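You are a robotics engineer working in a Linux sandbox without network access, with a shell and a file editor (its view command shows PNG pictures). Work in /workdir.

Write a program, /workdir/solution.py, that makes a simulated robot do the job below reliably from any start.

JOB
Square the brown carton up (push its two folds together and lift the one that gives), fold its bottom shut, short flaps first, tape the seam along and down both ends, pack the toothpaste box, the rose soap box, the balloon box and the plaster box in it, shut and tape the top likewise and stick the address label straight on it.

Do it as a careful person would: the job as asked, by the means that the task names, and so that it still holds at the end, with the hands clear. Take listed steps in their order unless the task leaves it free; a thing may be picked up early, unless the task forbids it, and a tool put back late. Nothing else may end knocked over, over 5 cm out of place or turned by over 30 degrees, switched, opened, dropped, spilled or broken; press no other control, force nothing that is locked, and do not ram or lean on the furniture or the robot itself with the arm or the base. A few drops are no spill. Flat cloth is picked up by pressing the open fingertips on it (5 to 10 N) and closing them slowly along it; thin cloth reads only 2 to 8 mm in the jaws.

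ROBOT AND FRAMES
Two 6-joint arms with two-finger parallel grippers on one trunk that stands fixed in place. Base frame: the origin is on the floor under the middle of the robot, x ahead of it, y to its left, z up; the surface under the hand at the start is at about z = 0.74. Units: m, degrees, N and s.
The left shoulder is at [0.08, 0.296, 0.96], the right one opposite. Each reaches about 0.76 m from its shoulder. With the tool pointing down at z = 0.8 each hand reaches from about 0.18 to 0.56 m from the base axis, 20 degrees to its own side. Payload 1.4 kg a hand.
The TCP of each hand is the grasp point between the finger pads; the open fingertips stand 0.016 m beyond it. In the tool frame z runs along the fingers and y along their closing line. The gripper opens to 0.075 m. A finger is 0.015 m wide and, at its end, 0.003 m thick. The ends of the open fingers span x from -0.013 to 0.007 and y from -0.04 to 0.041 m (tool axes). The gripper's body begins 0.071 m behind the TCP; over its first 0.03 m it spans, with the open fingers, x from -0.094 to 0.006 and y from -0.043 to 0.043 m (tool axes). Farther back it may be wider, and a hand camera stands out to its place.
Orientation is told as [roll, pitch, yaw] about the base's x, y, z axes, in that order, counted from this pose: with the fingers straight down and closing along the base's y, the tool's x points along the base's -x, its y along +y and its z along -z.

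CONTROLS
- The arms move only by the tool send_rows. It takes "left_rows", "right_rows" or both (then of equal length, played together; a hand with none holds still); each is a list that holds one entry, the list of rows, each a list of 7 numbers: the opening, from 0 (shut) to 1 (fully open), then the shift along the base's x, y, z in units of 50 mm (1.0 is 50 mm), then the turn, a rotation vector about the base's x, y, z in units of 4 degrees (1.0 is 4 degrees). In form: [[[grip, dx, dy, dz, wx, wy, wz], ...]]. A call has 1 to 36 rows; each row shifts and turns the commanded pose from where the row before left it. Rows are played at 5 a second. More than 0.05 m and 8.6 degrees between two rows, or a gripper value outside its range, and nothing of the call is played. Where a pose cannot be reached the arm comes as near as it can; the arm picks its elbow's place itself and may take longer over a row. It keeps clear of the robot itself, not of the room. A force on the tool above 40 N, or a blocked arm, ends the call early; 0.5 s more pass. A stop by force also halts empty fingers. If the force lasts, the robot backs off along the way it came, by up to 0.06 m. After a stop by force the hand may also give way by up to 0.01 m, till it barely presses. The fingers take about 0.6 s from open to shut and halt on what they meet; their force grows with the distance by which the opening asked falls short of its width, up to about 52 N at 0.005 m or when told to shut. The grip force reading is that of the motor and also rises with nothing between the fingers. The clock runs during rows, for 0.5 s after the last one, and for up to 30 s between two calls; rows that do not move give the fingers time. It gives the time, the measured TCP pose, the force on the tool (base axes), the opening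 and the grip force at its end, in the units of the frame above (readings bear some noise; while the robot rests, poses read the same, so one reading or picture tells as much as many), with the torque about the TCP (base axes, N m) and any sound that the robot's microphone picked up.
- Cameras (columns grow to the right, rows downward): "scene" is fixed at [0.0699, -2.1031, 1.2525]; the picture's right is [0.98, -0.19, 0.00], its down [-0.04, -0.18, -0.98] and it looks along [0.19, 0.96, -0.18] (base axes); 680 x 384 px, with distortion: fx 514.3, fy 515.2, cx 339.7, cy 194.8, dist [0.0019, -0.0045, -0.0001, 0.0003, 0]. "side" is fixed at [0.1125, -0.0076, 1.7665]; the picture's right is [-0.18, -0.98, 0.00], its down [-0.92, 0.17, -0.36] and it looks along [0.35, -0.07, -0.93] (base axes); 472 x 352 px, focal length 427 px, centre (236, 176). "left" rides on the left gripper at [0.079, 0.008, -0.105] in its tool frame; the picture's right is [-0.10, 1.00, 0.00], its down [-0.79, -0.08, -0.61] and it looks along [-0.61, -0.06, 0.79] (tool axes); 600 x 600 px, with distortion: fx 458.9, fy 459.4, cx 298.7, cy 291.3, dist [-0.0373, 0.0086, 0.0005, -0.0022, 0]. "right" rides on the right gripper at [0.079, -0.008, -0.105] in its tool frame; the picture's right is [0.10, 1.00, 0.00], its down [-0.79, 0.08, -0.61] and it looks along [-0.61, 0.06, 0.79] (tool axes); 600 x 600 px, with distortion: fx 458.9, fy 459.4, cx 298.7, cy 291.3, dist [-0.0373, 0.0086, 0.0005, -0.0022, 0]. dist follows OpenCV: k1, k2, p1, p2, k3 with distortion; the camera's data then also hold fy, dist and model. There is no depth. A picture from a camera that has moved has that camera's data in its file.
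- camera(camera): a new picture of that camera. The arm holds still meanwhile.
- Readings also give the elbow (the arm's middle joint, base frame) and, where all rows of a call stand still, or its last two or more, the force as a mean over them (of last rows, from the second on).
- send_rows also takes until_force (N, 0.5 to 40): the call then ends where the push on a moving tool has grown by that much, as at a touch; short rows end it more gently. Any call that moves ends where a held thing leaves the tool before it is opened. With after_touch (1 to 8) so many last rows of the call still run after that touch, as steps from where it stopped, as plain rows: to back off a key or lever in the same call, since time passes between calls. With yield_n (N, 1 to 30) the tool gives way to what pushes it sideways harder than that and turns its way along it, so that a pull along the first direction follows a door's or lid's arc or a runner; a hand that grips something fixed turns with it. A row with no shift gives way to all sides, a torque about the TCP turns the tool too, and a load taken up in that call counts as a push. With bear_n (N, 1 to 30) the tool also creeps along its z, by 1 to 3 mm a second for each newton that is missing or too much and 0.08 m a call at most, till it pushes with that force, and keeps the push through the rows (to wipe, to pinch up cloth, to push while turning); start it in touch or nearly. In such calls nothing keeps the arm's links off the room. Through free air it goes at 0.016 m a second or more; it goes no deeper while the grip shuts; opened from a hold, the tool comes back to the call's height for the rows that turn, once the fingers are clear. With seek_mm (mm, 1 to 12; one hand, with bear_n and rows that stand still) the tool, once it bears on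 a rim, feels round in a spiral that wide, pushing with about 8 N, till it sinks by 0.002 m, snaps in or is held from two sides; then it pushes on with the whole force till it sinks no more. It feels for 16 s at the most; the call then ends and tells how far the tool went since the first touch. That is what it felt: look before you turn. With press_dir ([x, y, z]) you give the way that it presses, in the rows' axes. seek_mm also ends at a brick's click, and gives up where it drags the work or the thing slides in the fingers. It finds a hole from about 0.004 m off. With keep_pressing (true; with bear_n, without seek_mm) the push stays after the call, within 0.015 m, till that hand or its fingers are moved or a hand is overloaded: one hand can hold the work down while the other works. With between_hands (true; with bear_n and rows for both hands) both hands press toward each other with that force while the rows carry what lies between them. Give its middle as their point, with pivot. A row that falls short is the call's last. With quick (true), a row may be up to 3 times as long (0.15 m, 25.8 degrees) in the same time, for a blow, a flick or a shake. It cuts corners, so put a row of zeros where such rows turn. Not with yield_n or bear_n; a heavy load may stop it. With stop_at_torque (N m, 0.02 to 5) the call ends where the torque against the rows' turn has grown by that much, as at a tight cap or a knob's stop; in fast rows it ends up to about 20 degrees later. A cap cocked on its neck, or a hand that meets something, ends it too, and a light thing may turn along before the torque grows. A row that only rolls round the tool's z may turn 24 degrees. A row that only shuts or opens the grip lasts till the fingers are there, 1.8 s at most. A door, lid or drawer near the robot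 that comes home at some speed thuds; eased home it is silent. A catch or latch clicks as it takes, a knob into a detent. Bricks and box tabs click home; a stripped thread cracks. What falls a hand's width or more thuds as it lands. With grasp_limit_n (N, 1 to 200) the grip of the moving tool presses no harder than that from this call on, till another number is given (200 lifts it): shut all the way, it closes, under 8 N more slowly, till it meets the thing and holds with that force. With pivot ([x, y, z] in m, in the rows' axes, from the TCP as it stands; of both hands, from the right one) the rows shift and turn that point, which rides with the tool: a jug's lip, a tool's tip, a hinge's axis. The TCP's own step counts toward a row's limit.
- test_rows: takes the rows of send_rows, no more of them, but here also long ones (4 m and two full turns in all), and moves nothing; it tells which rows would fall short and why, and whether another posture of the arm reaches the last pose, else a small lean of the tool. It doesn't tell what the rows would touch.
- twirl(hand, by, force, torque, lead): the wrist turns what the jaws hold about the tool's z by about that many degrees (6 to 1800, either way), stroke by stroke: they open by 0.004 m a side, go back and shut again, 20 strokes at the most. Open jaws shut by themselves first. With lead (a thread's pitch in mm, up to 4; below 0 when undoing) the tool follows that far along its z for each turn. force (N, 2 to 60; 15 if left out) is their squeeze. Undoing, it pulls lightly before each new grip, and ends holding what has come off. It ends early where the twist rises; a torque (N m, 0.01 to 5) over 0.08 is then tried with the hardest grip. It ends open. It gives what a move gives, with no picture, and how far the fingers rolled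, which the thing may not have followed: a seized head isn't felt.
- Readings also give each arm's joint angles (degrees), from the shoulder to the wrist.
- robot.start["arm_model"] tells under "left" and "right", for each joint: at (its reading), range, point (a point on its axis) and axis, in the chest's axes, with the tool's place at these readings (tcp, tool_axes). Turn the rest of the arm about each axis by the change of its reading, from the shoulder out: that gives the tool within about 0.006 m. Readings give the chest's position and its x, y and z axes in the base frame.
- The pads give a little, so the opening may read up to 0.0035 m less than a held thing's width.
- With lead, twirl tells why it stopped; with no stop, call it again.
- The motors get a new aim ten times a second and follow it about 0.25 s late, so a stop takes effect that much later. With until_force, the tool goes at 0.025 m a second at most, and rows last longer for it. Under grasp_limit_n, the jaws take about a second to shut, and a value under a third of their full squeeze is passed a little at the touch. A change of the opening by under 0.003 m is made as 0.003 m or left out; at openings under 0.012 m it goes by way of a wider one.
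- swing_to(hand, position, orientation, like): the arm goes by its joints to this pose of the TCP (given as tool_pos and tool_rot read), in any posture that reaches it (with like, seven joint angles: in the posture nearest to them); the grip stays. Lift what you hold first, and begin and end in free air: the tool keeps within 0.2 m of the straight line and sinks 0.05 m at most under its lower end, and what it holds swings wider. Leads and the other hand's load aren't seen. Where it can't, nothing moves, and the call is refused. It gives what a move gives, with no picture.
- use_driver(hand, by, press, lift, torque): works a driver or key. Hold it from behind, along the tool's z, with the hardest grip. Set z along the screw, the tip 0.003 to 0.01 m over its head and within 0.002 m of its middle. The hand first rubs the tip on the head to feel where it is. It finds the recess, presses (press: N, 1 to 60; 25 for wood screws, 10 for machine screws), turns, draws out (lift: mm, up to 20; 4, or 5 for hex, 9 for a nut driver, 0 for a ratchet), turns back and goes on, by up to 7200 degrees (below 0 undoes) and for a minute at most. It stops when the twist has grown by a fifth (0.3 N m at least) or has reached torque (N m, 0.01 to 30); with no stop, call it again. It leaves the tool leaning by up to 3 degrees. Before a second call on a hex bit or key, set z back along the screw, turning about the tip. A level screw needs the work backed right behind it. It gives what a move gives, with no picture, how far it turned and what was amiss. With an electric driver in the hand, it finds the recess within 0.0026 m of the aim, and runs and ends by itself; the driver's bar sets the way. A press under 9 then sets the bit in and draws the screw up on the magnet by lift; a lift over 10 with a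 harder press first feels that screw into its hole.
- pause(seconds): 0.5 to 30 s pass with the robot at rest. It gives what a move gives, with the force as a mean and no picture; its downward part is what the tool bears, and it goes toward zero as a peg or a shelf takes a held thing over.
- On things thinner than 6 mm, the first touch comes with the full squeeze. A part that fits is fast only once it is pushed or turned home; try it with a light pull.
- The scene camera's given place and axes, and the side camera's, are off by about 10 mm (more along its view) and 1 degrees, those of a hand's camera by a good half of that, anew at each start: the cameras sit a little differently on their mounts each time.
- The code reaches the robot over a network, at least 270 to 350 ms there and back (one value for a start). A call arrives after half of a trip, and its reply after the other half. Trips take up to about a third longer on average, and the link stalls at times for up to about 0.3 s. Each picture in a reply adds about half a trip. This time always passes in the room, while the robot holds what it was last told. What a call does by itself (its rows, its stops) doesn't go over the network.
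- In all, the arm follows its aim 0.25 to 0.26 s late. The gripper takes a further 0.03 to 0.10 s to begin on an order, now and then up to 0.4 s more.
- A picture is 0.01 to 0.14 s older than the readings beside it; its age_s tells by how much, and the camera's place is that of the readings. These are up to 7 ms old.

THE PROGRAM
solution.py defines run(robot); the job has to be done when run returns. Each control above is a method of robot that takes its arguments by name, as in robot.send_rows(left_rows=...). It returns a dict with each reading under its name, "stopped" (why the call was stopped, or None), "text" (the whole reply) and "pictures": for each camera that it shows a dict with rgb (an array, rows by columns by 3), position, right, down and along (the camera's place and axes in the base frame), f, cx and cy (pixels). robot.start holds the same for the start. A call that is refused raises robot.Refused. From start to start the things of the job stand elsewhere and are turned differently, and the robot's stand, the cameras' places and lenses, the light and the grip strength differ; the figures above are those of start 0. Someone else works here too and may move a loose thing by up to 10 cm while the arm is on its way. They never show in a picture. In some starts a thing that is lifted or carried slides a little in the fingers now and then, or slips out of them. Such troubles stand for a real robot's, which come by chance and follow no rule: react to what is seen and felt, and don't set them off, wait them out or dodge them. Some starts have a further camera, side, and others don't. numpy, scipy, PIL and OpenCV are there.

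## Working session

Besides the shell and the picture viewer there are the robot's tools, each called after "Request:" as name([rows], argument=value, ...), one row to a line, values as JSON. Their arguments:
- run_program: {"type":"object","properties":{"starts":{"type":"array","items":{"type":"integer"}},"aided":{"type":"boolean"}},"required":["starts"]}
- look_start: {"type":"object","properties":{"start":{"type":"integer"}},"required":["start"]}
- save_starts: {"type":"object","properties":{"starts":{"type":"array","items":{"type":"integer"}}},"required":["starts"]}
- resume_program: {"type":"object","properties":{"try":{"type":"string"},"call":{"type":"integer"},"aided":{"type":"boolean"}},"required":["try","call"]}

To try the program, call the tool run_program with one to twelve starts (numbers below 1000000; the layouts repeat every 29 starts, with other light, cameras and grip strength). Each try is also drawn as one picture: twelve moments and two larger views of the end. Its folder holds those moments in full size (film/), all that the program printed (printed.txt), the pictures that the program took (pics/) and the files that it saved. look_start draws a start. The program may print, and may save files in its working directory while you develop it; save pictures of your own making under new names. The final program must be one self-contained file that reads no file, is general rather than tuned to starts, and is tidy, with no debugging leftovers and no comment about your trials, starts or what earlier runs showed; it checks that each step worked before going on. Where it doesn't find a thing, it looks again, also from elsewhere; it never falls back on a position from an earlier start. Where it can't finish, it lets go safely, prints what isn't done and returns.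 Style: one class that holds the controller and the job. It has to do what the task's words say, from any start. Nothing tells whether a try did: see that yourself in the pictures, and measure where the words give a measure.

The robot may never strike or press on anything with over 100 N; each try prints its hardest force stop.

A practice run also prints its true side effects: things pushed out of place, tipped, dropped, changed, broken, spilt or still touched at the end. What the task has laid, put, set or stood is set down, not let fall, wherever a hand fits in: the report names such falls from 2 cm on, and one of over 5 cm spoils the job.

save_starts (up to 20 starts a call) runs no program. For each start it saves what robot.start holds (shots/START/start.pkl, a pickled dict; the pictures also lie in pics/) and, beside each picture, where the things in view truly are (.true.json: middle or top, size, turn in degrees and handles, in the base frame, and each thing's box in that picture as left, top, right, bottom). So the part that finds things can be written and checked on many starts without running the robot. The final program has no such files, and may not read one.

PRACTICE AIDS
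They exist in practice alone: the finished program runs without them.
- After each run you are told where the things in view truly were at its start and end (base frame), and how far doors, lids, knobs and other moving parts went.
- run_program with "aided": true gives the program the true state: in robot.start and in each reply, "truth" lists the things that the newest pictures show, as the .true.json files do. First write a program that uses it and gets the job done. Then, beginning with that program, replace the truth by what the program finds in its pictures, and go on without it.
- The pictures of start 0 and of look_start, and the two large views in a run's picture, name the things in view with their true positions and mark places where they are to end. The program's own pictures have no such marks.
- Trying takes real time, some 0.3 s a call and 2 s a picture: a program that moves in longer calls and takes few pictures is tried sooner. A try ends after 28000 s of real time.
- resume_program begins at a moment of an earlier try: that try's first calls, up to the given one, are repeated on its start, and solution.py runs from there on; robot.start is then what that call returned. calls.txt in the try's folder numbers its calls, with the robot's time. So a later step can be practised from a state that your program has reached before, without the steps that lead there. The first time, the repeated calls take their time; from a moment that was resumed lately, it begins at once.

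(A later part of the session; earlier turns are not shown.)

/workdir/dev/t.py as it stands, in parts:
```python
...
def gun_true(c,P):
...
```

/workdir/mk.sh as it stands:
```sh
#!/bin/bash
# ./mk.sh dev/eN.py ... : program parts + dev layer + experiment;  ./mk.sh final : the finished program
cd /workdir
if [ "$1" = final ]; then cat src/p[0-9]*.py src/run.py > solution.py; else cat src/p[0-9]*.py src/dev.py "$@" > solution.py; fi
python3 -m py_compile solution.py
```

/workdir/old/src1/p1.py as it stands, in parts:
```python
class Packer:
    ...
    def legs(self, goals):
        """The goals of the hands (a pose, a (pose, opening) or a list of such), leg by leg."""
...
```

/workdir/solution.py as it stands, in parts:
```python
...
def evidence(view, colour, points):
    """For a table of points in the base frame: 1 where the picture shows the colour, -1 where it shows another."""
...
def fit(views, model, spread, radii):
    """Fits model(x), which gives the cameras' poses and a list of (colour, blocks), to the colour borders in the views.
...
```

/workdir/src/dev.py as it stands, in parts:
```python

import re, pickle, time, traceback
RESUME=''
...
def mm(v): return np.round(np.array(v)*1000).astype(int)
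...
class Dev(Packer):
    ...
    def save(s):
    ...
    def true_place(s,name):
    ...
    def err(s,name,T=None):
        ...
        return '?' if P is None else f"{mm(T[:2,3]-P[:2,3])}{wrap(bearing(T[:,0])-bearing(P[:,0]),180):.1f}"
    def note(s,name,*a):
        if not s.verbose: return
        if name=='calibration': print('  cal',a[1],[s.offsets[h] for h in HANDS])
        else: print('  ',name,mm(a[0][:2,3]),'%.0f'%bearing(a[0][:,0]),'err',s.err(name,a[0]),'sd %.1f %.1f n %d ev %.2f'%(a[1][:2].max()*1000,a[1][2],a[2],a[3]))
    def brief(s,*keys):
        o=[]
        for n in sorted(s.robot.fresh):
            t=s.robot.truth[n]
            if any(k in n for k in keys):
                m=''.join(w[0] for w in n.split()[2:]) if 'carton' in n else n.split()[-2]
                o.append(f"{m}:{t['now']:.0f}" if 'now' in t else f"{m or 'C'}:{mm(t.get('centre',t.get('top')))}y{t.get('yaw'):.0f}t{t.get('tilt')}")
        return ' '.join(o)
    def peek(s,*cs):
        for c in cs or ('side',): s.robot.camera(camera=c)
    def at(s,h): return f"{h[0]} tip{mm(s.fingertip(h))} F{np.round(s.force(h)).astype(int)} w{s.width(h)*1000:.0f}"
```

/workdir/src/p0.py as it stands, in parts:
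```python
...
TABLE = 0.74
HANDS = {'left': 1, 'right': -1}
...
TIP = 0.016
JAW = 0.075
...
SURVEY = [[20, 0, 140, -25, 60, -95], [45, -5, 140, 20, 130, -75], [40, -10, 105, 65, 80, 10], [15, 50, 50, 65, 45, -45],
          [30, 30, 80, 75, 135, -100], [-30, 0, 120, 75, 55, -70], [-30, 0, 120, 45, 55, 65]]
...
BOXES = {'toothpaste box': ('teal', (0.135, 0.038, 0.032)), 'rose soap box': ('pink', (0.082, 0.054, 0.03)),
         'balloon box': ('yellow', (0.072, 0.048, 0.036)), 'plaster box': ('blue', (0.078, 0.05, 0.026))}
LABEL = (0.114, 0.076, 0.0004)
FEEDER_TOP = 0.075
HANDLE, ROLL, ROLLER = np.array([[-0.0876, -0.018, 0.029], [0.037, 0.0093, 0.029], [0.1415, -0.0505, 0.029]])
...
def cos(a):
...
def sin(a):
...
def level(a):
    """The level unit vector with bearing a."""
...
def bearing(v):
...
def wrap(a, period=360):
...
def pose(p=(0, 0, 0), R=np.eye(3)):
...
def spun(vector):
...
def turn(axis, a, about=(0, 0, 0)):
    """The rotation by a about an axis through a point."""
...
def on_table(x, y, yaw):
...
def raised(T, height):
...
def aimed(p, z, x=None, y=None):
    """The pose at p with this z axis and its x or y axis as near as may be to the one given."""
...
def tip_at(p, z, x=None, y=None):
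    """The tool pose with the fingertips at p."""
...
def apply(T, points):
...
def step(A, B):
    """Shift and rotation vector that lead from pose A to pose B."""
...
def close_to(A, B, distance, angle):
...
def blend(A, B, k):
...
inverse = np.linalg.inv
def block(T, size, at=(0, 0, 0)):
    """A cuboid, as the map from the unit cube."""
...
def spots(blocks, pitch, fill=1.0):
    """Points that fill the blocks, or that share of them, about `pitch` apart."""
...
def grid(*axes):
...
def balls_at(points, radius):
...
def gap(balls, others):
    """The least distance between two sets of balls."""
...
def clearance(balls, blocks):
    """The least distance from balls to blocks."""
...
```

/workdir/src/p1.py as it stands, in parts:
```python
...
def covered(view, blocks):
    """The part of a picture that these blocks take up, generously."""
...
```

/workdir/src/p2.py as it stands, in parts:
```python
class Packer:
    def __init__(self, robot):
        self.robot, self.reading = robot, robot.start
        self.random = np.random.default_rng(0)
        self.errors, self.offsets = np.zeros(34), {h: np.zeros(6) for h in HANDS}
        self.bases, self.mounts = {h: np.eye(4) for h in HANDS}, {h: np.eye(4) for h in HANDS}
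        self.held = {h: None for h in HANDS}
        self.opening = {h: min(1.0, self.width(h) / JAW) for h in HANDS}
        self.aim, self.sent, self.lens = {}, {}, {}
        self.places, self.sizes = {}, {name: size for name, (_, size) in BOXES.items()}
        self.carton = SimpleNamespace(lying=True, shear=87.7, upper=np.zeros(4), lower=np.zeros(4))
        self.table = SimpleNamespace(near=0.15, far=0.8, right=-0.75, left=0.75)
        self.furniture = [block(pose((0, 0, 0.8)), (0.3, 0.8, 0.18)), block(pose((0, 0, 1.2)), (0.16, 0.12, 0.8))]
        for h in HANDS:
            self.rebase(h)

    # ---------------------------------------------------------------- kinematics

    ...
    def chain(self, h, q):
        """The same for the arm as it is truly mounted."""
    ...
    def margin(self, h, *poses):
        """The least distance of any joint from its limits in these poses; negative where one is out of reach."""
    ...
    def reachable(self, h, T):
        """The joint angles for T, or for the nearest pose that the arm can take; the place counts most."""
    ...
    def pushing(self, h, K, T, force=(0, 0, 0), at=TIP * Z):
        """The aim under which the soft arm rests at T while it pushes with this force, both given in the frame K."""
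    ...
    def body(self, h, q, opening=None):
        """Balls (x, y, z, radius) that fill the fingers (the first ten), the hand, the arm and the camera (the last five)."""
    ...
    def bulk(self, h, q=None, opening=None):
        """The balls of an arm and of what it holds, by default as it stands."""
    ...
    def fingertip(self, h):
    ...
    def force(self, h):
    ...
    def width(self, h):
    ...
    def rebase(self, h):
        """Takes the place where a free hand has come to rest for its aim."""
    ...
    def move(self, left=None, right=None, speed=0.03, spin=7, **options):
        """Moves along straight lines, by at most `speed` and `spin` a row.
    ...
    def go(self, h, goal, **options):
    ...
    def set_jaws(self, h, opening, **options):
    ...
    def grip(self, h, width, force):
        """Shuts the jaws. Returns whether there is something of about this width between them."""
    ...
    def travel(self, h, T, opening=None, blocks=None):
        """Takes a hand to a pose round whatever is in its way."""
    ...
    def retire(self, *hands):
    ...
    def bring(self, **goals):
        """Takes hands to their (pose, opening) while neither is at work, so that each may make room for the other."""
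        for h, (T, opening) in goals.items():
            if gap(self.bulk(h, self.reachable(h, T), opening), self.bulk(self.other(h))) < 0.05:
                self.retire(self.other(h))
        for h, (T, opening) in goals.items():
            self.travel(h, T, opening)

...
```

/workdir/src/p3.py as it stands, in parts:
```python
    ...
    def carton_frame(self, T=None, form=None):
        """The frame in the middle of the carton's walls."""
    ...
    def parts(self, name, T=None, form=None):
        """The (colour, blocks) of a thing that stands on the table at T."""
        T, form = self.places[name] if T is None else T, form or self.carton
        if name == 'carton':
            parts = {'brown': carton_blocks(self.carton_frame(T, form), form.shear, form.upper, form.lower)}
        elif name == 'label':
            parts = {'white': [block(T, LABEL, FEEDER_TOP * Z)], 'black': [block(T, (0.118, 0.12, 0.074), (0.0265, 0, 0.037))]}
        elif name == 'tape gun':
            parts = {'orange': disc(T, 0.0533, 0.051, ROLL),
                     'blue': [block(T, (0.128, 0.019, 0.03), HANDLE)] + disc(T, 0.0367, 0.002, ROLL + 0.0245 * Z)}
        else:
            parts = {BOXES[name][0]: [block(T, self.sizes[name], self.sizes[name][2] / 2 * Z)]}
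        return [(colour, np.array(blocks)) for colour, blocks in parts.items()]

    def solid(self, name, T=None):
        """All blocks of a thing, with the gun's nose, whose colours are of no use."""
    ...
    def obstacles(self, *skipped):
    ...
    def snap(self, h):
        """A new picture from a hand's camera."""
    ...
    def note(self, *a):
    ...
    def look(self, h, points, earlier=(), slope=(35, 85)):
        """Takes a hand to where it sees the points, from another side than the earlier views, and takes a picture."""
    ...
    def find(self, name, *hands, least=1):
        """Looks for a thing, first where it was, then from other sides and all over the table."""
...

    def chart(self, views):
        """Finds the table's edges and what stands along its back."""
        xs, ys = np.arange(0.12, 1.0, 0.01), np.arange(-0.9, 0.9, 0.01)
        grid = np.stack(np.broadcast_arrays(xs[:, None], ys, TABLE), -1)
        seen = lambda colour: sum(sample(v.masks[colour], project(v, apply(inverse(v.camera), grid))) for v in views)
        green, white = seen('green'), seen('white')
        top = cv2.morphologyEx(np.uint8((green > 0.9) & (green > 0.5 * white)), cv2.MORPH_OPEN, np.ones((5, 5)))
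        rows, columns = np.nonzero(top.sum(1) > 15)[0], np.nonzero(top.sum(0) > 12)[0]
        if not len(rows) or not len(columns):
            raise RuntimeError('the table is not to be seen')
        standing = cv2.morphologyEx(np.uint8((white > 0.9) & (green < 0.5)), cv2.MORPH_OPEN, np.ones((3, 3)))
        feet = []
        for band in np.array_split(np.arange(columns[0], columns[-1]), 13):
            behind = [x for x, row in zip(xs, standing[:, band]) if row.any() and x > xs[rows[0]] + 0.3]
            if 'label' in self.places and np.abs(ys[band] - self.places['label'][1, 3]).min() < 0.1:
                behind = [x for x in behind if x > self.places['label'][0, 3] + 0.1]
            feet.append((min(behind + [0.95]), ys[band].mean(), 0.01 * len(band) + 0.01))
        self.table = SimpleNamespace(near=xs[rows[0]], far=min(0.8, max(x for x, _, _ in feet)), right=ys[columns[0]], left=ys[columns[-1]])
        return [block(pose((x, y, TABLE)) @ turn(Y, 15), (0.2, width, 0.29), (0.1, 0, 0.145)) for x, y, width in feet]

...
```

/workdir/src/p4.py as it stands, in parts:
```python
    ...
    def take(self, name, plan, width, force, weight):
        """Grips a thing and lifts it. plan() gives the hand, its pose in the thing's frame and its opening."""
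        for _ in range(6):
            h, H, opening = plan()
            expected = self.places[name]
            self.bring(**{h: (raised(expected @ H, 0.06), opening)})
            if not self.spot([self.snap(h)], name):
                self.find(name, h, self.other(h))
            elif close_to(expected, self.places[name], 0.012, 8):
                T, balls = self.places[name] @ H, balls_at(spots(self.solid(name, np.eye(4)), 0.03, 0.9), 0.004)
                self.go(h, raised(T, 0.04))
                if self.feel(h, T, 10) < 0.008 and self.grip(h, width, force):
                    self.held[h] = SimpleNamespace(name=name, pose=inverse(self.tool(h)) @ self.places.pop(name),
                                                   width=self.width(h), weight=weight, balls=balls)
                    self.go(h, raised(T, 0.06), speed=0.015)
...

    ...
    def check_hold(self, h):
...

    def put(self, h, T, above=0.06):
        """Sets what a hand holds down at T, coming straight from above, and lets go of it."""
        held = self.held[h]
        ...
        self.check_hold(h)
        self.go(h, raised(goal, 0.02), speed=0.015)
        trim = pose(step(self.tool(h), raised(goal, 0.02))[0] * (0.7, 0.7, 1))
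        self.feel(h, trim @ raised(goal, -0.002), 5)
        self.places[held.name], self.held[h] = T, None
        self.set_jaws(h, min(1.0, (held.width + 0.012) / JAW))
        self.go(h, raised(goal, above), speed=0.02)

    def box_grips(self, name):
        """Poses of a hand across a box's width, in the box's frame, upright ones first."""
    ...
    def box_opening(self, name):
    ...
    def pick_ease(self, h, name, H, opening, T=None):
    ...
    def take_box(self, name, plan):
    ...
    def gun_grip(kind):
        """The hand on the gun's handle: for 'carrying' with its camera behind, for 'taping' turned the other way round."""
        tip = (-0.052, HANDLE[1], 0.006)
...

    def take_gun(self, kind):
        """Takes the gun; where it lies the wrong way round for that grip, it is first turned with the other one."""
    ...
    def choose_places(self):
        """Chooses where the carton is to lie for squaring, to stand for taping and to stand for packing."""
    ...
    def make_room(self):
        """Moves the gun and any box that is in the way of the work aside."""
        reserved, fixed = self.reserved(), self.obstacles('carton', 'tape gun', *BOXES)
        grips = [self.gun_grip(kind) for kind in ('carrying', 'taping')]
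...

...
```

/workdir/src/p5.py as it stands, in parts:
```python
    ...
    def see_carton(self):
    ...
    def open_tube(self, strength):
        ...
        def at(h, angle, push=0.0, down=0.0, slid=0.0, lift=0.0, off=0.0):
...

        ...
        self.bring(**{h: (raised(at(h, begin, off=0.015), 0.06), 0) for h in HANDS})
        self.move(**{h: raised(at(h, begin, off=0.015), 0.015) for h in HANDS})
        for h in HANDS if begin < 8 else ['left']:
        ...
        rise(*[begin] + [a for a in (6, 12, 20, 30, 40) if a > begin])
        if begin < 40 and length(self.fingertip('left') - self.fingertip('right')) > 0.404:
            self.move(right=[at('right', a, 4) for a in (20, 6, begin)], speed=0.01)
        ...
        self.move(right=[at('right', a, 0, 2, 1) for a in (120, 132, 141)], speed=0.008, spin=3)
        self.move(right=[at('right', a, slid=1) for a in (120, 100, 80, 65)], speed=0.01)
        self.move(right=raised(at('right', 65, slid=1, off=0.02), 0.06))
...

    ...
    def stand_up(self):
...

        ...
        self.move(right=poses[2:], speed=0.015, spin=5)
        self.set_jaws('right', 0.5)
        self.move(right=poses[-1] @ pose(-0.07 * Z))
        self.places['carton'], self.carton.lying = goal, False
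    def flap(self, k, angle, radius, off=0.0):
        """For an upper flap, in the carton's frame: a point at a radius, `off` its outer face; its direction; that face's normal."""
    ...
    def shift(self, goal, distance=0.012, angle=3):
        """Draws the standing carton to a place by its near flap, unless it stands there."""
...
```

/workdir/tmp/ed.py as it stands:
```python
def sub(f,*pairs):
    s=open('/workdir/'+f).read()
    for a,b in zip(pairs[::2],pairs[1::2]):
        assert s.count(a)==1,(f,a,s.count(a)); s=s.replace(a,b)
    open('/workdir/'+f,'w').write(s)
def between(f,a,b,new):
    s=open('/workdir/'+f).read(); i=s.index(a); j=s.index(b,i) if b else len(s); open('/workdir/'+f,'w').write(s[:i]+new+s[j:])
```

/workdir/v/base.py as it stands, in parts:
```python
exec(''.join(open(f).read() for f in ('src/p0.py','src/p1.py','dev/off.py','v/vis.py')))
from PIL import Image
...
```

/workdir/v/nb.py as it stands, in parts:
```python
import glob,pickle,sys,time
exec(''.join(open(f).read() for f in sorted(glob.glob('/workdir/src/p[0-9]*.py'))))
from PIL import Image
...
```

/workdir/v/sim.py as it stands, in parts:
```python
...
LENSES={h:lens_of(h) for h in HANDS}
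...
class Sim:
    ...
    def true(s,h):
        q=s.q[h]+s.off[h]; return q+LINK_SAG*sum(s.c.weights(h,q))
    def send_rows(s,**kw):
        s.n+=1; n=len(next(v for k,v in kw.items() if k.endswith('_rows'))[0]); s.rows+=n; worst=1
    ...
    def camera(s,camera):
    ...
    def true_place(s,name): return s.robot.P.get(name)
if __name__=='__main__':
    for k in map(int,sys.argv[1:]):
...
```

```bash
cd /workdir && cat > src/p6.py <<'EOF'

    # ---------------------------------------------------------------- shutting and taping

    def fold_flaps(self):
        """Folds the upper flaps in. The right hand bridges both short ones till the far flap leans over them."""
        self.shift(self.bench)
        K = self.carton_frame()

        def short(h, angle, push=4, lean=None, lift=0.0):
            tip, _, normal = self.flap(2 - HANDS[h], angle, np.interp(angle, (-25, 0, 90), (0.065, 0.06, 0.052)), 0.005)
            out, lean = HANDS[h] * Y, lean or np.interp(angle, (0, 60, 90, 135), (45, 42, 36, 28))
            T = tip_at(tip + (0.03, 0, lift), 0.3 * X - sin(lean) * out - cos(lean) * Z, x=out)
            return self.pushing(h, K, T, -normal * np.interp(angle, (-5, 10), (0, push)))

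        def bridge(y, z):
            return K @ pose((-0.008, y, 0.049 + z)) @ turn(Y, -10) @ tip_at((0, 0, 0), sin(37) * Y - cos(37) * Z, x=Y)

        def pinch(angle, push=0, back=0.0):
            tip, along, _ = self.flap(0, angle, 0.055)
            T = tip_at(tip + 0.086 * Y, -cos(62) * along - sin(62) * Y, x=Y) @ pose(-back * Z)
            return self.pushing('left', K, T, -push * (Z + 0.3 * X))

        def near(angle, y, radius=0.07, push=None, lift=0.0):
            tip, _, normal = self.flap(2, angle, radius, 0.004)
            push = np.interp(angle, (-5, 10, 90), (0, 0.3, 0.42)) / radius if push is None else push
            return self.pushing('right', K, tip_at(tip + (0, y, lift), 0.3 * X + sin(33) * Y - cos(33) * Z, x=Y), -push * normal)

        def far(angle, roll, width, push=7.5, back=0):
            (tip, _, normal), (_, up, side) = self.flap(0, angle, 0.06, 0.003), self.flap(0, roll, 0)
            T = tip_at(tip + 0.086 * Y - width / 2 * side, -cos(58) * up - sin(58) * Y, x=Y)
            return self.pushing('left', K, T, -push * normal - back * X), width / JAW

        self.bring(**{h: (short(h, -25, lift=0.06), 0) for h in HANDS})
        self.confirm('carton', *HANDS)
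        self.move(**{h: [short(h, a) for a in (-20, 0, 20, 40, 60, 80, 100, 115, 130)] for h in HANDS}, speed=0.012, spin=5)
        self.move([short('left', 115, 2), short('left', 102, 2, 50)],
                  [short('right', *at) for at in ((115, 2), (102, 1), (75, 0), (45, 0))]
                  + [pose(K[:3, :3] @ (0, -0.03, 0.07)) @ short('right', 45, 0)], speed=0.012)
        self.carton.upper[1::2] = 102, 69
        self.travel('right', bridge(-0.04, 0.13))
        self.move(right=[bridge(0.03, 0.09), bridge(0.046, 0.06)])
        self.move(right=[bridge(0.046, 0.03), bridge(0.052, -0.012)], speed=0.01)
        eased = short('left', 85, 0, 50, 0.02)
        self.move([eased, pose(K[:3, :3] @ (0, 0.08, 0.04)) @ eased, (pinch(0, back=0.07), 0.65), pinch(0)], speed=0.02)
        if not self.grip('left', 0.0035, 20):
            raise RuntimeError('the far flap was missed')
        self.move([pinch(0, 6), pinch(15, 8), pinch(32, 7), pinch(47, 7)], speed=0.008, spin=4)
        self.move(right=[bridge(0.035, 0.02), bridge(-0.03, 0.115), near(-22, 0, lift=0.05), near(-22, 0.04), near(-3, 0.05)], speed=0.02)
        self.move([far(49, 42, 0.012), far(53, 20, 0.025), far(58, 5, 0.032)], near(5, 0.06), speed=0.008, spin=4)
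        self.move(3 * [far(58, 5, 0.032, back=1)] + [far(58, 5, 0.032)],
                  [near(20, 0.06), near(35, 0.06), near(50, 0.05), near(65, 0.03, 0.065), near(78, 0.01, 0.06), near(90, -0.01, 0.055, 10)],
                  speed=0.008)
        self.move([far(65, 0, 0.045), far(80, 0, 0.056), far(90, 0, 0.056, 16)], speed=0.008, spin=4)
        shut = max(self.over_top(self.fingertip(h))[2] for h in HANDS) < 0.012
        self.move(right=near(90, -0.08, 0.055, 0, 0.08))
        self.move([self.straddle(0.1, 0.02, lean=55), self.straddle(0.1, 0.09, lean=45)], speed=0.015)
        self.carton.upper[:] = 53, 87, 53, 87
        self.see_carton()
        if not shut or self.carton.upper[::2].min() < 30:
            raise RuntimeError('the flaps do not shut')

    def over_top(self, point):
        """Where a point lies, counted from the middle of the shut carton's top."""
        return apply(inverse(self.carton_frame()), point) - TOP * Z

    def straddle(self, y, z, push=0, lean=40, swing=0, roll=0, width=0.07):
        """The left hand's goal with one open finger on each long flap."""
        back = level(90 + swing)
        T = tip_at((0, y, TOP + z), -cos(lean) * Z - sin(lean) * back, x=back) @ turn(Z, roll)
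        return self.pushing('left', self.carton_frame(), T, -push * Z), width / JAW

    def gun_hand(self, y, z, pitch, push=0 * Z, trim=0 * Z):
        """The right hand's aim for the gun's roller to be over or beside the seam, with the gun pitched back from upright."""
        seat = self.held['right'].pose
        gun = aimed(trim + (0, y, TOP + z), -X, x=-sin(pitch) * Y - cos(pitch) * Z) @ pose(-ROLLER)
        return self.pushing('right', self.carton_frame(), gun @ inverse(seat), push, apply(seat, ROLLER))

    def cross_arms(self):
        """Chooses the gun's pitch on the left wall and the left hand's hold on the top that keep the arms apart."""
        def arm(h, T, opening=None):
            return min(0.02, self.margin(h, T) / 400), self.bulk(h, self.reachable(h, T), opening)
        guns = {pitch: [arm('right', self.gun_hand(WALL, z, pitch - less, -7 * Y)) for z, less in ((-0.008, 0), (-0.055, 10))]
                for pitch in (80, 84, 88)}
        holds = {(y, *way): arm('left', self.straddle(y, 0, 0, *way)[0], 0.5)
                 for y, *way in grid((0.035, 0.05), (30, 40, 50), (45, 55, 65), (0, -15))}
        return max(itertools.product(guns, holds), key=lambda pair: min(
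            min(margin, holds[pair[1]][0], gap(balls, holds[pair[1]][1]) - 0.005) for margin, balls in guns[pair[0]]))

    def lay_strip(self):
        """Lays tape up the right wall, along the seam and down the left wall. Returns whether it was heard to unwind on each."""
        trim, (pitch, (y, *way)), heard = np.zeros(3), self.cross_arms(), []

        def roll(*legs, push=0 * Z, speed=0.007, bearing_on=None):
            self.move(right=[self.gun_hand(*leg, push * (k or len(legs) == 1), trim) for k, leg in enumerate(legs)], speed=speed, spin=5)
            self.check_hold('right')
            miss = self.over_top(apply(self.tool('right') @ self.held['right'].pose, ROLLER)) - (0, *legs[-1][:2])
            trim[0] -= 0.7 * miss[0]
            if bearing_on:
                trim[bearing_on] = np.clip(miss[bearing_on], -0.025, 0.025)
            self.note('roll', legs[-1], miss)
            return 'rip' in self.reading['text']

        self.move([self.straddle(-0.03, 0.05)])
        self.move([self.straddle(-0.03, 0.035, 6), self.straddle(-0.03, 0, 15), self.straddle(-0.03, 0, 22)], speed=0.008)
        if self.over_top(self.fingertip('left'))[2] > 0.012:
            raise RuntimeError('the flaps do not lie flat')
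        self.carton.upper[:] = 90
        roll((-0.17, 0.02, -3), (-0.16, -0.05, -3), speed=0.02)
        roll(*2 * [(-WALL, -0.05, -3)], push=7 * Y, bearing_on=1)
        heard.append(roll((-WALL, 0.005, -3), push=7 * Y))
        roll((-0.13, 0.03, 0), (-0.112, 0.028, 3))
        roll(*2 * [(-0.112, 0.012, 3)], push=-8 * Z, bearing_on=2)
        heard.append(roll((-0.07, 0.012, 3), push=Y - 9 * Z))
        roll((-0.07, 0.012, 3), push=-15 * Z)
        self.move([self.straddle(-0.03, 0), self.straddle(0.02, 0.03), self.straddle(0.2, 0.06, lean=50)], speed=0.02)
        self.retire('left')
        for along, back, push in ((-0.035, 20, 14), (0, 40, 10), (0.045, 55, 8), (0.09, 68, 8)):
            heard.append(roll((along, 0.012, back), push=Y - push * Z, bearing_on=2))
        roll((0.145, 0.012, 68), push=Y - 7 * Z)
        roll((0.15, -0.008, pitch))
        self.travel('left', *self.straddle(y, 0.08, 0, *way, 0.038))
        self.move([self.straddle(y, z, push, *way, 0.038) for z, push in ((0.02, 0), (0, 5), (0, 25))], speed=0.012)
        roll((0.143, -0.008, pitch))
        roll(*2 * [(WALL, -0.008, pitch)], push=-7 * Y)
        heard.append(roll((WALL, -0.058, pitch - 10), push=-7 * Y))
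        roll((0.16, -0.055, pitch - 10))
        self.move([self.straddle(y, z, 0, *way, 0.038) for z in (0, 0.08)])
        self.retire('left')
        roll((0.19, 0, 60), (0.19, 0.1, 45), speed=0.03)
        return all(heard)

    def tape_seam(self):
        self.see_carton()
        self.take_gun('taping')
        self.travel('right', self.gun_hand(-0.19, 0.04, -3))
        gun = self.solid('tape gun', self.tool('right') @ self.held['right'].pose)
        self.gauge('right', self.look('left', spots(gun, 0.04)))
        self.travel('left', *self.straddle(-0.03, 0.09))
        self.confirm('carton', 'left')
        laid = self.lay_strip()
        self.put('right', self.parking)
        if not laid:
            raise RuntimeError('the tape did not take')
EOF
cat > src/p7.py <<'EOF'

    # ---------------------------------------------------------------- turning over and packing

    @staticmethod
    def at_ends(T, height, angle, tilt=0, off=0.0):
        """The hands on the short walls of the carton, over T and turned over by an angle: the left is the crank, the right the pivot."""
        K = raised(T, height) @ turn(X, tilt) @ turn(Y, angle)
        crank, pivot = K @ tip_at((0, 0.1235 + off, -0.018), -Y, x=X) @ turn(Z, -10), apply(K, (0, -0.1235 - off, -0.018))
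        return {'left': turn(T[:3, 0], 7 - tilt, apply(crank, TIP * Z) + 0.03 * Z) @ crank,
                'right': tip_at(pivot, T[:3, :3] @ (cos(10) * level(50) - sin(10) * Z), x=-T[:3, 0])}

    def landing_hands(self, T):
        return {h: [self.at_ends(T, height, 180, off=off)[h] for height, off in ((0.0525, 0), (0.0525, 0.02), (0.2, 0.05))] for h in HANDS}

    def turn_over(self):
        """Lifts the carton between both hands, turns it about its long axis and sets it down on its taped bottom."""
        start = self.see_carton()
        way = [(start, 0.136, 0, 0), (start, 0.156, 0, 0)]
        way += [(blend(start, self.landing, a / 180), np.interp(a, (0, 30, 90, 150, 180), (0.175, 0.2, 0.195, 0.16, 0.12)), a, 7)
                for a in range(0, 181, 15)]
        way += [(self.landing, 0.0775, 180, 0), (self.landing, 0.0525, 180, 0)]

        def goals(stages, push=0, off=0.0):
            return {h: [(self.pushing(h, np.eye(4), self.at_ends(*stage, off)[h], push * (Z / 30 - HANDS[h] * stage[0][:3, 1])), 0.9 * (h == 'left'))
                        for stage in stages] for h in HANDS}
        self.bring(**{h: goal for h, (goal,) in goals([(start, 0.2, 0, 0)], off=0.04).items()})
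        self.confirm('carton', *HANDS)
        self.move(**goals(way[:1], off=0.025))
        self.move(**goals(way[:1]), speed=0.006)
        self.move(**goals(way[:1], 15), speed=0.006)
        if abs((self.fingertip('left') - self.fingertip('right')) @ start[:3, 1] - 0.247) > 0.015:
            raise RuntimeError('the carton is not between the hands')
        self.move(**goals(way[1:3], 15), speed=0.01, spin=5)
        self.move(**goals(way[3:-2], 15), speed=0.015, spin=6)
        self.move(**goals(way[-2:-1], 15), speed=0.01)
        self.move(**goals(way[-1:], 15), speed=0.004)
        self.places['carton'], self.carton.shear = self.landing, self.carton.shear * -1
        self.carton.upper, self.carton.lower = np.zeros(4), np.full(4, 90.0)
        self.move(**goals(way[-1:]), speed=0.008)
        self.move(**goals(way[-1:], off=0.02), speed=0.008)
        self.move(**goals([(self.landing, 0.2, 180, 0)], off=0.05))
        self.see_carton()

    def seat(self, name, h, H):
        """The best way to set a box, held like this, in its place in the carton: how easy it is, and the box's pose."""
        (x, y, z), (long, wide, high), K = SEATS[name], self.sizes[name], self.carton_frame()
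        walls, options = self.solid('carton'), []
        for way, roll, nod in grid((90, -90), (0, 7, 14), (0, -10, 10, -20, 20)):
            middle = (x, y, z - 0.044 + (high + wide * sin(roll) + long * abs(sin(nod))) / 2)
            T = K @ pose(middle) @ turn(Y, -roll * np.sign(x)) @ turn(Z, way) @ turn(Y, nod) @ pose(-high / 2 * Z)
            if self.margin(h, T @ H, raised(T @ H, 0.12)) > 0:
                ease = self.ease(h, [T @ H, raised(T @ H, 0.04)], walls, (wide + 0.01) / JAW)
                options.append((min(ease, 0.01) - 0.0002 * abs(nod) - 0.0001 * roll, T))
        return max(options, key=lambda option: option[0], default=(-1, None))

    def pack(self, name):
        if name not in self.packed:
            self.shift(self.packing)
            opening = self.box_opening(name)

            def plan():
                picks = [(self.pick_ease(h, name, H, opening), h, H) for h in HANDS for H in self.box_grips(name)]
                rated = [(min(ease + 0.004, self.seat(name, h, H)[0]), h, H) for ease, h, H in picks if ease > -0.005]
                if not rated:
                    raise RuntimeError(f'the {name} is out of reach')
                return *max(rated, key=lambda entry: entry[0])[1:], opening
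            h = self.take_box(name, plan)
            self.gauge(h)
            T = self.seat(name, h, inverse(self.held[h].pose))[1]
            if T is None:
                raise RuntimeError(f'the {name} has turned in the fingers')
            self.put(h, T, TABLE + 0.205 - T[2, 3], 'carton')
            self.packed[name] = self.places.pop(name)
        inside = np.array([block(self.carton_frame(), (0.16, 0.23, 0.09))])
        views = []
        for h in HANDS:
            views.append(self.look(h, spots(self.solid(name, self.packed[name]), 0.03), views, (70, 90)))
            if (views[-1].masks[BOXES[name][0]] & covered(views[-1], inside)).sum() > 300:
                return
        self.places[name] = on_table(*self.packed.pop(name)[:2, 3], 0)
        raise RuntimeError(f'the {name} is not in the carton')
EOF
cat > src/p8.py <<'EOF'

    # ---------------------------------------------------------------- the label

    def return_gun(self):
        if not close_to(self.find('tape gun', 'right', 'left'), self.gun_home, 0.02, 10):
            self.take_gun('carrying')
            self.put('right', self.gun_home)
            if not close_to(self.find('tape gun', 'right', 'left'), self.gun_home, 0.03, 15):
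                raise RuntimeError('the tape gun is not back in its place')

    def stick_label(self):
        """The left hand peels the label off its feeder and lays it beside the seam, and the right hand dabs it down."""
        self.shift(self.bench, 0.03, 10)
        self.find('label', 'left', 'right')
        spot, blocks = self.carton_frame() @ pose((-0.038, 0, TOP)), self.obstacles('label')
        nip = lambda H, back=0.0: self.places['label'] @ pose((-0.047 - back, 0, FEEDER_TOP)) @ H
        lay = lambda H, droop, z=0.0: spot @ pose((0, 0.104 * cos(droop) - 0.057, 0.104 * sin(droop) + z)) @ turn(Z, -90) @ H
        dab = lambda y, z, push=0, x=0.0: self.pushing('right', spot, tip_at((x, y, z), sin(25) * Y - cos(25) * Z, x=-Y), -push * Z)
        H = max((turn(Y, tilt) @ turn(Z, swing) @ tip_at((0, 0, 0), X, x=side * Y)
                 for swing, tilt, side in grid((0, 15, -15, 30, -30), (30, 35, 25, 40), (1, -1))),
                key=lambda H: min(0.006, self.ease('left', [nip(H), nip(H, 0.04), lay(H, 42), lay(H, 6, 0.006)], blocks, 0.3)))
        self.bring(left=(raised(nip(H, 0.05), 0.04), 0.35))
        self.confirm('label', 'left')
        self.move([nip(H, 0.04), nip(H, 0.015)], speed=0.01)
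        self.move(pose(0.7 * step(self.tool('left'), nip(H, 0.015))[0]) @ nip(H), speed=0.006)
        self.set_jaws('left', 0, grasp_limit_n=15)
        self.move(raised(nip(H), 0.06), speed=0.008)
        self.move(raised(nip(H), 0.14), speed=0.015)
        hanging = inverse(H) @ turn(Y, 42) @ pose(0.047 * X)
        self.held['left'] = SimpleNamespace(name='label', pose=hanging, width=-1, weight=0,
                                            balls=balls_at(spots([block(np.eye(4), LABEL)], 0.03), 0.015))
        self.bring(left=(lay(H, 42, 0.05), 0))
        view = self.look('right', spots([block(lay(H, 42, 0.05) @ hanging, LABEL)], 0.03))
        self.held['left'] = None
        if evidence(view, 'white', spots([block(self.tool('left') @ hanging, LABEL)], 0.015, 0.7)[None]).mean() < 0.3:
            raise RuntimeError('the label is not in the fingers')
        self.travel('right', dab(-0.14, 0.1), 0)
        self.move([lay(H, droop) for droop in (42, 30, 20, 10, 6)], speed=0.008)
        self.move(right=dab(-0.045, 0.03))
        self.move(right=[dab(-0.045, 0), dab(-0.045, 0, 5)], speed=0.008)
        self.set_jaws('left', 0.16)
        self.move(pose(spot[:3, :3] @ (0, 0.04, 0.005)) @ lay(H, 6), speed=0.006)
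        self.move(pose(spot[:3, :3] @ (0, 0.07, 0.06)) @ lay(H, 6))
        self.retire('left')
        self.labelled = True
        dabs = [dab(-0.045, 0), dab(-0.045, 0.015)]
        for x, y in ((0, 0), (0.02, 0.042), (-0.02, 0.042)):
            dabs += [dab(y, z, push, x) for z, push in ((0.015, 0), (0, 0), (0, 6), (0, 0), (0.015, 0))]
        self.move(right=dabs + [dab(0.042, 0.08)], speed=0.01)
        view = self.look('right', spots([block(spot @ turn(Z, 90), LABEL)], 0.03), slope=(60, 90))
        x, _, agreeing = fit([view], lambda x: (view.camera[None], [('white', np.array(
            [block(spot @ pose((*x[:2], 0)) @ turn(Z, 90 + x[2]), LABEL)]))]), (0.02, 0.02, 10), (40, 20, 10, 5, 3))
        self.note('label', x, agreeing)
        if agreeing < 20 or abs(x[2]) > 10:
            print('The label does not lie straight on the carton.')

    # ---------------------------------------------------------------- the job

    def recover(self):
        """Backs both hands off, sets down what they still hold and takes them out of the way."""
        for h, held in self.held.items():
            if held and not self.holds(h):
                T = self.tool(h) @ held.pose
                self.places[held.name], self.held[h] = on_table(*T[:2, 3], bearing(T[:, 0])), None
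            if not self.held[h] and self.width(h) > 0.001:
                self.set_jaws(h, min(1.0, self.width(h) / JAW + 0.2))
            self.go(h, raised(self.aim[h] @ pose(-0.03 * Z), 0.04), speed=0.015)
            self.rebase(h)
        for h, held in self.held.items():
            if held:
                self.put(h, held.origin)
        self.retire(*HANDS)

    def attempt(self, what, action):
        """Whether an action succeeds in a few tries."""
        for _ in range(4):
            for act in (action, self.recover):
                try:
                    act()
                    if act is action:
                        return True
                except (RuntimeError, self.robot.Refused) as trouble:
                    print(f'Trying to {what}: {trouble}.')
        return False

    def steps(self):
        return [('find the things', self.survey), ('make room', self.make_room),
                ('square the carton up', self.square_up), ('stand it on end', self.stand_up),
                ('fold the bottom shut', self.fold_flaps), ('tape the bottom', self.tape_seam),
                ('turn the carton over', self.turn_over),
                *((f'pack the {name}', lambda name=name: self.pack(name)) for name in BOXES),
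                ('fold the top shut', self.fold_flaps), ('tape the top', self.tape_seam),
                ('stick the label on', self.stick_label), ('put the tape gun back', self.return_gun),
                ('take the hands away', lambda: self.retire(*HANDS))]

    def work(self):
        steps = self.steps()
        while steps and self.attempt(*steps[0]):
            steps.pop(0)
        print('Not done: ' + ', '.join(what for what, _ in steps) + '.' if steps else 'The job is done.')
EOF
cat > src/run.py <<'EOF'


def run(robot):
    Packer(robot).work()
EOF
python3 - <<'EOF'
exec(open('/workdir/tmp/ed.py').read())
sub('src/p0.py',"LABEL = (0.114","""# Where each box goes, from the middle of the carton's floor; the last one lies on the others.
SEATS = dict(zip(BOXES, ((0.034, -0.005, 0), (-0.024, 0.046, 0), (-0.022, -0.05, 0), (0, 0, 0.034))))
# From the middle of the carton's walls to its shut top, and to the gun's roller when that bears on a short wall.
TOP, WALL = 0.053, 0.1355
LABEL = (0.114""")
sub('src/p2.py',"        for h in HANDS:\n            self.rebase(h)\n\n    # ---------------------------------------------------------------- kinematics",
"""        self.gun_home = self.parking = self.squaring = self.bench = self.landing = self.packing = None
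        self.packed, self.labelled = {}, False
        for h in HANDS:
            self.rebase(h)

    # ---------------------------------------------------------------- kinematics""")
sub('src/p3.py',"    def chart(self, views):",'''    def confirm(self, name, *hands):
        """Makes sure, from where the hands stand, that a thing has not been moved since it was found."""
        views, expected, form = [self.snap(h) for h in hands], self.places[name], self.carton
        colour, blocks = self.parts(name)[0]
        signs = np.concatenate([evidence(view, colour, spots(blocks, 0.02, 0.9)[None])[0] for view in views])
        moved_off = self.spot(views, name) and not close_to(expected, self.places[name], 0.012, 5)
        self.note('confirm', name, (signs < -0.5).sum(), (signs > 0.5).sum(), step(expected, self.places[name]))
        if moved_off or (signs < -0.5).sum() > 10 + 0.15 * (signs > 0.5).sum():
            raise RuntimeError(f'the {name} has been moved')
        self.places[name], self.carton = expected, form

    def gauge(self, h, *views):
        """Finds how a thing sits in a hand, from that hand's picture and any others."""
        views, held, tool = [self.snap(h), *views], self.held[h], self.tool(h)
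        cameras, shape = np.array([view.camera for view in views]), self.parts(held.name, np.eye(4))
        seated = lambda x: pose(x[:3], spun(x[3:])) @ held.pose
        x, doubt, agreeing = fit(views, lambda x: (cameras, [(colour, tool @ seated(x) @ blocks) for colour, blocks in shape]),
                                 (0.008, 0.003, 0.006, 1.5, 5, 1.5), (40, 20, 10, 5, 3))
        self.note('gauge', x, doubt, agreeing)
        if agreeing >= 15:
            held.pose = seated(x)

    def chart(self, views):''')
sub('src/p4.py',"width=self.width(h), weight=weight, balls=balls)","width=self.width(h), weight=weight, balls=balls, origin=T @ inverse(H))",
'''    def put(self, h, T, above=0.06):
        """Sets what a hand holds down at T, coming straight from above, and lets go of it."""''','''    def put(self, h, T, above=0.06, into=None):
        """Sets what a hand holds down at T, coming straight from above, and lets go of it."""''',
'''        self.go(h, raised(goal, 0.02), speed=0.015)
''','''        if into:
            self.confirm(into, h)
        way = [raised(goal, z) for z in np.linspace(above, 0.02, 5)]
        self.go(h, way[1:], speed=0.015)
''',"(held.width + 0.012) / JAW))\n        self.go(h, raised(goal, above), speed=0.02)","(held.width + 0.011) / JAW))\n        self.go(h, way[::-1], speed=0.02)",
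'''        reserved, fixed = self.reserved(), self''','''        if self.bench is None:
            self.choose_places()
        reserved, fixed = self.reserved(), self''')
EOF
./mk.sh final && wc solution.py
```

```text
 1495 10623 84705 solution.py
```

```bash
cd /workdir
cat > v/job.py <<'EOF'
# whole job offline on the program's own beliefs: prints reach and clearance troubles per step
exec(open('/workdir/v/sim.py').read().split("if __name__")[0])
class JobSim(Sim):
    def watch(s):
        c=s.c
        if not s.belief: return
        B={h:c.bulk(h,s.true(h)) for h in HANDS}; A={h:c.body(h,s.true(h),s.w[h]) for h in HANDS}
        def rec(k,v):
            if v<s.worst.get(k,(1,))[0]: s.worst[k]=(v,s.where())
        rec('arms',gap(A['left'],A['right'])-.008); rec('loads',gap(B['left'],B['right']))
        for h in HANDS:
            rec(h[0]+'-furn',clearance(B[h],np.array(c.furniture)))
            rec(h[0]+'-table',(A[h][4:,2]-A[h][4:,3]).min()-TABLE)
            for n in c.places:
                if n=='carton' or n==c.busy: continue
                rec(h[0]+'-'+n[:5],clearance(B[h],c.solid(n)))
            if 'carton' in c.places and c.carton.shear<80 and c.what[:4] not in ('squa','stan','turn','fold'): rec(h[0]+'-carton',clearance(A[h][6:],c.solid('carton'))+.002)
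    def where(s):
        f=sys._getframe(); o=[]
        while f:
            if f.f_code.co_name not in ('where','watch','rec','send_rows','play','move','go','<module>','job','<lambda>','<dictcomp>','<listcomp>','pushing','bring','<genexpr>'): o.append(f'{f.f_code.co_name}:{f.f_lineno}')
            f=f.f_back
        return '<'.join(o[:2])
    def extra(s):
        c=s.c; o=[]
        for h,held in c.held.items():
            if held: T=Packer.chain(c,h,s.true(h))[0]@held.pose; o+=[('white',[block(T,LABEL)])] if held.name=='label' else c.parts(held.name,T)
        return o
class JobDev(SimDev):
    busy=None; what=''; quick=True
    def grip(s,h,width,force): s.play({h:[(s.aim[h],width/JAW)]}); return True
    def holds(s,h): return s.held[h] is not None
    def feel(s,h,T,force):
        T=raised(T,max(0,TABLE+.001-apply(T,TIP*Z)[2])); s.go(h,T,speed=.01); return 0
    def take(s,name,*a): s.busy=name; return super().take(name,*a)
    def put(s,h,*a):
        s.busy=s.held[h].name; super().put(h,*a); s.busy=None
    def pushing(s,h,K,T,force=(0,0,0),at=TIP*Z): return K@T
    def play(s,paths,**kw):
        r=s.robot
        for h,P in paths.items():
            for T,_ in P:
                d,a=map(length,step(s.chain(h,s.reachable(h,T))[0],T)); v=-max(d,a/1000)
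                if r.belief and v<min(-.003,r.worst.get(h[0]+'-reach',(1,))[0]): r.worst[h[0]+'-reach']=(v,r.where())
        return Packer.play(s,paths,**kw)
    def spot(s,views,name,anywhere=False): return True if s.quick else super().spot(views,name,anywhere)
    def confirm(s,*a): return None if s.quick else super().confirm(*a)
    def gauge(s,*a): return None if s.quick else super().gauge(*a)
    def note(s,*a): pass
def start(k,err=0):
    r=JobSim(k,err=err); c=JobDev(r); r.worst={}
    for h in HANDS: c.offsets[h]=r.off[h].copy(); c.mounts[h]=r.mnt[h]; c.rebase(h); c.lens[h]=LENSES[h]
    c.places=dict(r.P); c.table=SimpleNamespace(near=r.tab.near,far=.8,right=r.tab.right,left=r.tab.left)
    c.furniture+=[block(pose((x,y,TABLE))@turn(Y,15),(.2,.1,.29),(.1,0,.145)) for x,y in r.feet]
    for h in HANDS: c.travel(h,c.chain(h,np.array(SURVEY[-1],float))[0])
    r.belief=True; return r,c
def job(k,err=0,only=None):
    r,c=start(k,err); t0=time.process_time(); out=[]
    for what,act in c.steps()[1:]:
        r.worst={}; c.what=what; t=time.process_time(); c.busy='label' if 'label' in what else None
        try: act()
        except RuntimeError as e:
            if 'not in the' not in str(e): out.append(f'  {what}: FAIL {e} '+'<'.join(f'{f.name}:{f.lineno}' for f in traceback.extract_tb(e.__traceback__)[:0:-1][:4])); break
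            if 'pack' in what: c.places.pop(what[9:],None)
            out.append(f'  {what}: {e}') if 'label' in what else None
        bad=[f'{a} {v*1000:.0f} {w}' for a,(v,w) in r.worst.items() if v<0]
        if bad: out.append(f'  {what[:14]}: '+'; '.join(bad))
    print(k,'near %.2f cpu %.0f calls %d pics %d t %.0f'%(c.table.near,time.process_time()-t0,r.n,r.pics,r.rows/5),*out,sep='\n' if out else '',flush=True); return r,c
if __name__=='__main__':
    for k in map(int,sys.argv[1:]): job(k)
EOF
cat > v/nb.py.new <<'EOF'
EOF
rm v/nb.py.new
sed -i "s#^exec(''.join(open(f).read() for f in sorted(glob.glob('/workdir/src/p\[0-9\]\*.py'))))#_src=''.join(open(f).read() for f in sorted(glob.glob('/workdir/src/p[0-9]*.py'))); open('/workdir/tmp/all.py','w').write(_src); exec(compile(_src,'/workdir/tmp/all.py','exec'))#" v/nb.py; head -3 v/nb.py
time python3 v/job.py 3
```

```text
import glob,pickle,sys,time
_src=''.join(open(f).read() for f in sorted(glob.glob('/workdir/src/p[0-9]*.py'))); open('/workdir/tmp/all.py','w').write(_src); exec(compile(_src,'/workdir/tmp/all.py','exec'))
from PIL import ImageTraceback (most recent call last):
  File "/workdir/v/job.py", line 70, in <module>
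    for k in map(int,sys.argv[1:]): job(k)
                                    ~~~^^^
  File "/workdir/v/job.py", line 58, in job
    r,c=start(k,err); t0=time.process_time(); out=[]
        ~~~~~^^^^^^^
  File "/workdir/v/job.py", line 55, in start
    for h in HANDS: c.travel(h,c.chain(h,np.array(SURVEY[-1],float))[0])
                    ~~~~~~~~^^^^^^^^^^^^^^^^^^^^^^^^^^^^^^^^^^^^^^^^^^^^
  File "/workdir/tmp/all.py", line 594, in travel
    self.play({h: path})
    ~~~~~~~~~^^^^^^^^^^^
  File "/workdir/v/job.py", line 44, in play
    if r.belief and v<min(-.003,r.worst.get(h[0]+'-reach',(1,))[0]): r.worst[h[0]+'-reach']=(v,r.where())
                                ^^^^^^^^^^^
AttributeError: 'function' object has no attribute 'get'

real	0m0.750s
user	0m0.777s
sys	0m0.084s
```

```bash
cd /workdir && rm -f replies.pkl && sed -i 's/^class JobSim(Sim):/class JobSim(Sim):\n    plain=True/' v/job.py && time python3 v/job.py 3
```

```text
The label does not lie straight on the carton.
3
near 0.25 cpu 55 calls 397 pics 66 t 587
  stand it on en: r-reach -29 stand_up:1140
  fold the botto: arms -6 fold_flaps:1211; r-reach -4 shift:1166<fold_flaps:1173
  tape the botto: l-carton -4 lay_strip:1271<tape_seam:1307; l-reach -4 lay_strip:1270<tape_seam:1307
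  pack the rose : l-carton -2 put:895<put:38; l-reach -5 put:900<put:38
  pack the plast: r-reach -3 put:900<put:38
  fold the top s: arms -6 fold_flaps:1211
  tape the top: l-carton -4 lay_strip:1271<tape_seam:1307
real	0m55.653s
user	0m55.634s
sys	0m0.196s
```

```bash
cd /workdir && python3 - <<'EOF'
exec(open('/workdir/tmp/ed.py').read())
between('src/dev.py',"    def note(s,name,*a):\n        if not s.verbose","    def brief(",'''    def gun_true(s):
        if 'blue tape gun' not in s.robot.fresh: return None
        P=s.tool('right')@s.held['right'].pose; t=s.robot.truth['blue tape gun']; v=np.array(t['handles'][0])-t['centre']
        def res(w):
            R=Rotation.from_rotvec(w).as_matrix()@P[:3,:3]; x=R[:,0]
            return np.r_[(R@[-.0934,-.0175,0]-v)/.0006,(np.degrees(np.arccos(R[2,2]))-t.get('tilt',0))/.3,wrap(bearing(x)-t['yaw'])/(.3/max(np.hypot(*x[:2]),.02)),w*3]
        w=least_squares(res,np.zeros(3)).x; return pose(t['centre'],Rotation.from_rotvec(w).as_matrix()@P[:3,:3])@pose(-.029*Z)
    def true_roller(s):
        if not s.robot.truth: return ''
        s.peek(); G=s.gun_true(); P=s.true_place('carton')
        if G is None or P is None: return '?'
        return f"{mm(apply(inverse(s.carton_frame(P)),apply(G,ROLLER))-TOP*Z)} C{s.err('carton')}"
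    def note(s,name,*a):
        if not s.verbose: return
        n=f'#{s.robot.n}'
        if name=='calibration': print('  cal',a[1],[s.offsets[h] for h in HANDS])
        elif name=='roll': print('  ',n,'roll',mm(a[0][:2]),'miss',mm(a[1]),np.round(s.force('right')).astype(int),*re.findall('heard: (.*)',s.reading['text']),'true',s.true_roller())
        elif name=='gauge': print('  ',n,'gauge',mm(a[0][:3]),a[0][3:],'sd',a[1][:3]*1000,a[1][3:],a[2])
        elif name=='confirm': print('  ',n,'confirm',*a[:3],mm(a[3][0][:2]),'%.1f'%a[3][1][2])
        elif name=='stuck': print('  ',n,'label',mm(a[0][:2]),a[0][2],a[1])
        elif name=='at': print('  ',n,a[0],s.at('left'),s.at('right'),(s.peek(),s.brief(*a[1:]))[1] if s.robot.truth and a[1:] else '')
        elif s.stage: print('  ',n,name,mm(a[0][:2,3]),'%.0f'%bearing(a[0][:,0]),'err',s.err(name,a[0]),'sd %.1f %.1f n %d ev %.2f'%(a[1][:2].max()*1000,a[1][2],a[2],a[3])) if name not in BOXES else 0
    def see_carton(s):
        T=super().see_carton()
        if s.verbose: print('     form %.0f'%s.carton.shear,np.round(s.carton.upper).astype(int),s.brief('flap','right wall') if s.robot.truth else '')
        return T
    def recover(s):
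        e=sys.last_trouble
        if e: print('    ','<'.join(f'{f.name}:{f.lineno}' for f in traceback.extract_tb(e.__traceback__)[:0:-1][:5]),f'#{s.robot.n}')
        s.peek('side','scene'); super().recover()
    def drive(s,last=99,tries=True):
        out=sys.stdout; sys.stdout=open('log.txt','w',buffering=1); s.verbose=True; steps=s.steps(); end='done'
        def guarded(act):
            try: act()
            except Exception as e:
                sys.last_trouble=e
                if not tries: raise ValueError(str(e))
                raise
        try:
            while s.stage<min(len(steps),last+1):
                what,act=steps[s.stage]; s.save(); print(f"== {s.stage} {what} #{s.robot.n} t{s.reading['clock']:.0f}")
                if not s.attempt(what,lambda: guarded(act)): end='gave up: '+what; break
                if s.stage==0: print('  ',mm(list(vars(s.table).values())),*[n[:4] for n in s.places])
                s.stage+=1
            s.save()
        except Exception: end=f'crash in {what} #{s.robot.n}'; traceback.print_exc(file=sys.stdout); s.peek('side','scene')
        print(end); sys.stdout=out; print(end)
''')
sub('src/dev.py',"import re, pickle, time, traceback","import re, pickle, time, traceback, sys",
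"        for c in cs or ('side',): s.robot.camera(camera=c)","        for c in cs or ('side',):\n            if c in s.robot.start['pictures'] or s.robot.start['clock']>1: s.robot.camera(camera=c)")
sub('src/p8.py',"self.note('label', x, agreeing)","self.note('stuck', x, agreeing)")
sub('src/p6.py',"        self.move([short('left', 115, 2)","        self.note('at', 'shorts', 'flap')\n        self.move([short('left', 115, 2)",
"        eased = ","        self.note('at', 'bridge', 'flap')\n        eased = ",
"        self.move(right=[bridge(0.035","        self.note('at', 'lean', 'flap')\n        self.move(right=[bridge(0.035",
"        self.move([far(65","        self.note('at', 'near', 'flap')\n        self.move([far(65",
"        shut = max","        self.note('at', 'far', 'flap')\n        shut = max")
sub('src/p5.py',"        if begin < 40 and","        self.note('at', 'rise', 'right wall')\n        if begin < 40 and",
"        self.move(right=[at('right', a, slid=1) for","        self.note('at', 'over', 'right wall')\n        self.move(right=[at('right', a, slid=1) for",
"        self.set_jaws('right', 0.5)\n","        self.note('at', 'stood', 'flap', 'inside')\n        self.set_jaws('right', 0.5)\n",
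"        self.move(**{h: raised(at(h, begin, off=0.015), 0.015) for h in HANDS})","        self.confirm('carton', *HANDS)\n        self.move(**{h: raised(at(h, begin, off=0.015), 0.015) for h in HANDS})")
sub('src/p7.py',"        if abs((self.fingertip","        self.note('at', 'squeeze', 'inside')\n        if abs((self.fingertip",
"        self.places['carton'], self.carton.shear = self.landing","        self.note('at', 'down', 'inside')\n        self.places['carton'], self.carton.shear = self.landing")
EOF
cat > dev/f2.py <<'EOF'
def run(robot): Dev(robot).drive(tries=False)
EOF
./mk.sh dev/f2.py; (python3 v/job.py $(seq 0 2 28) > tmp/j0.txt 2>&1 &) ; (python3 v/job.py $(seq 1 2 27) > tmp/j1.txt 2>&1 &)
```

```text
(no output)
```

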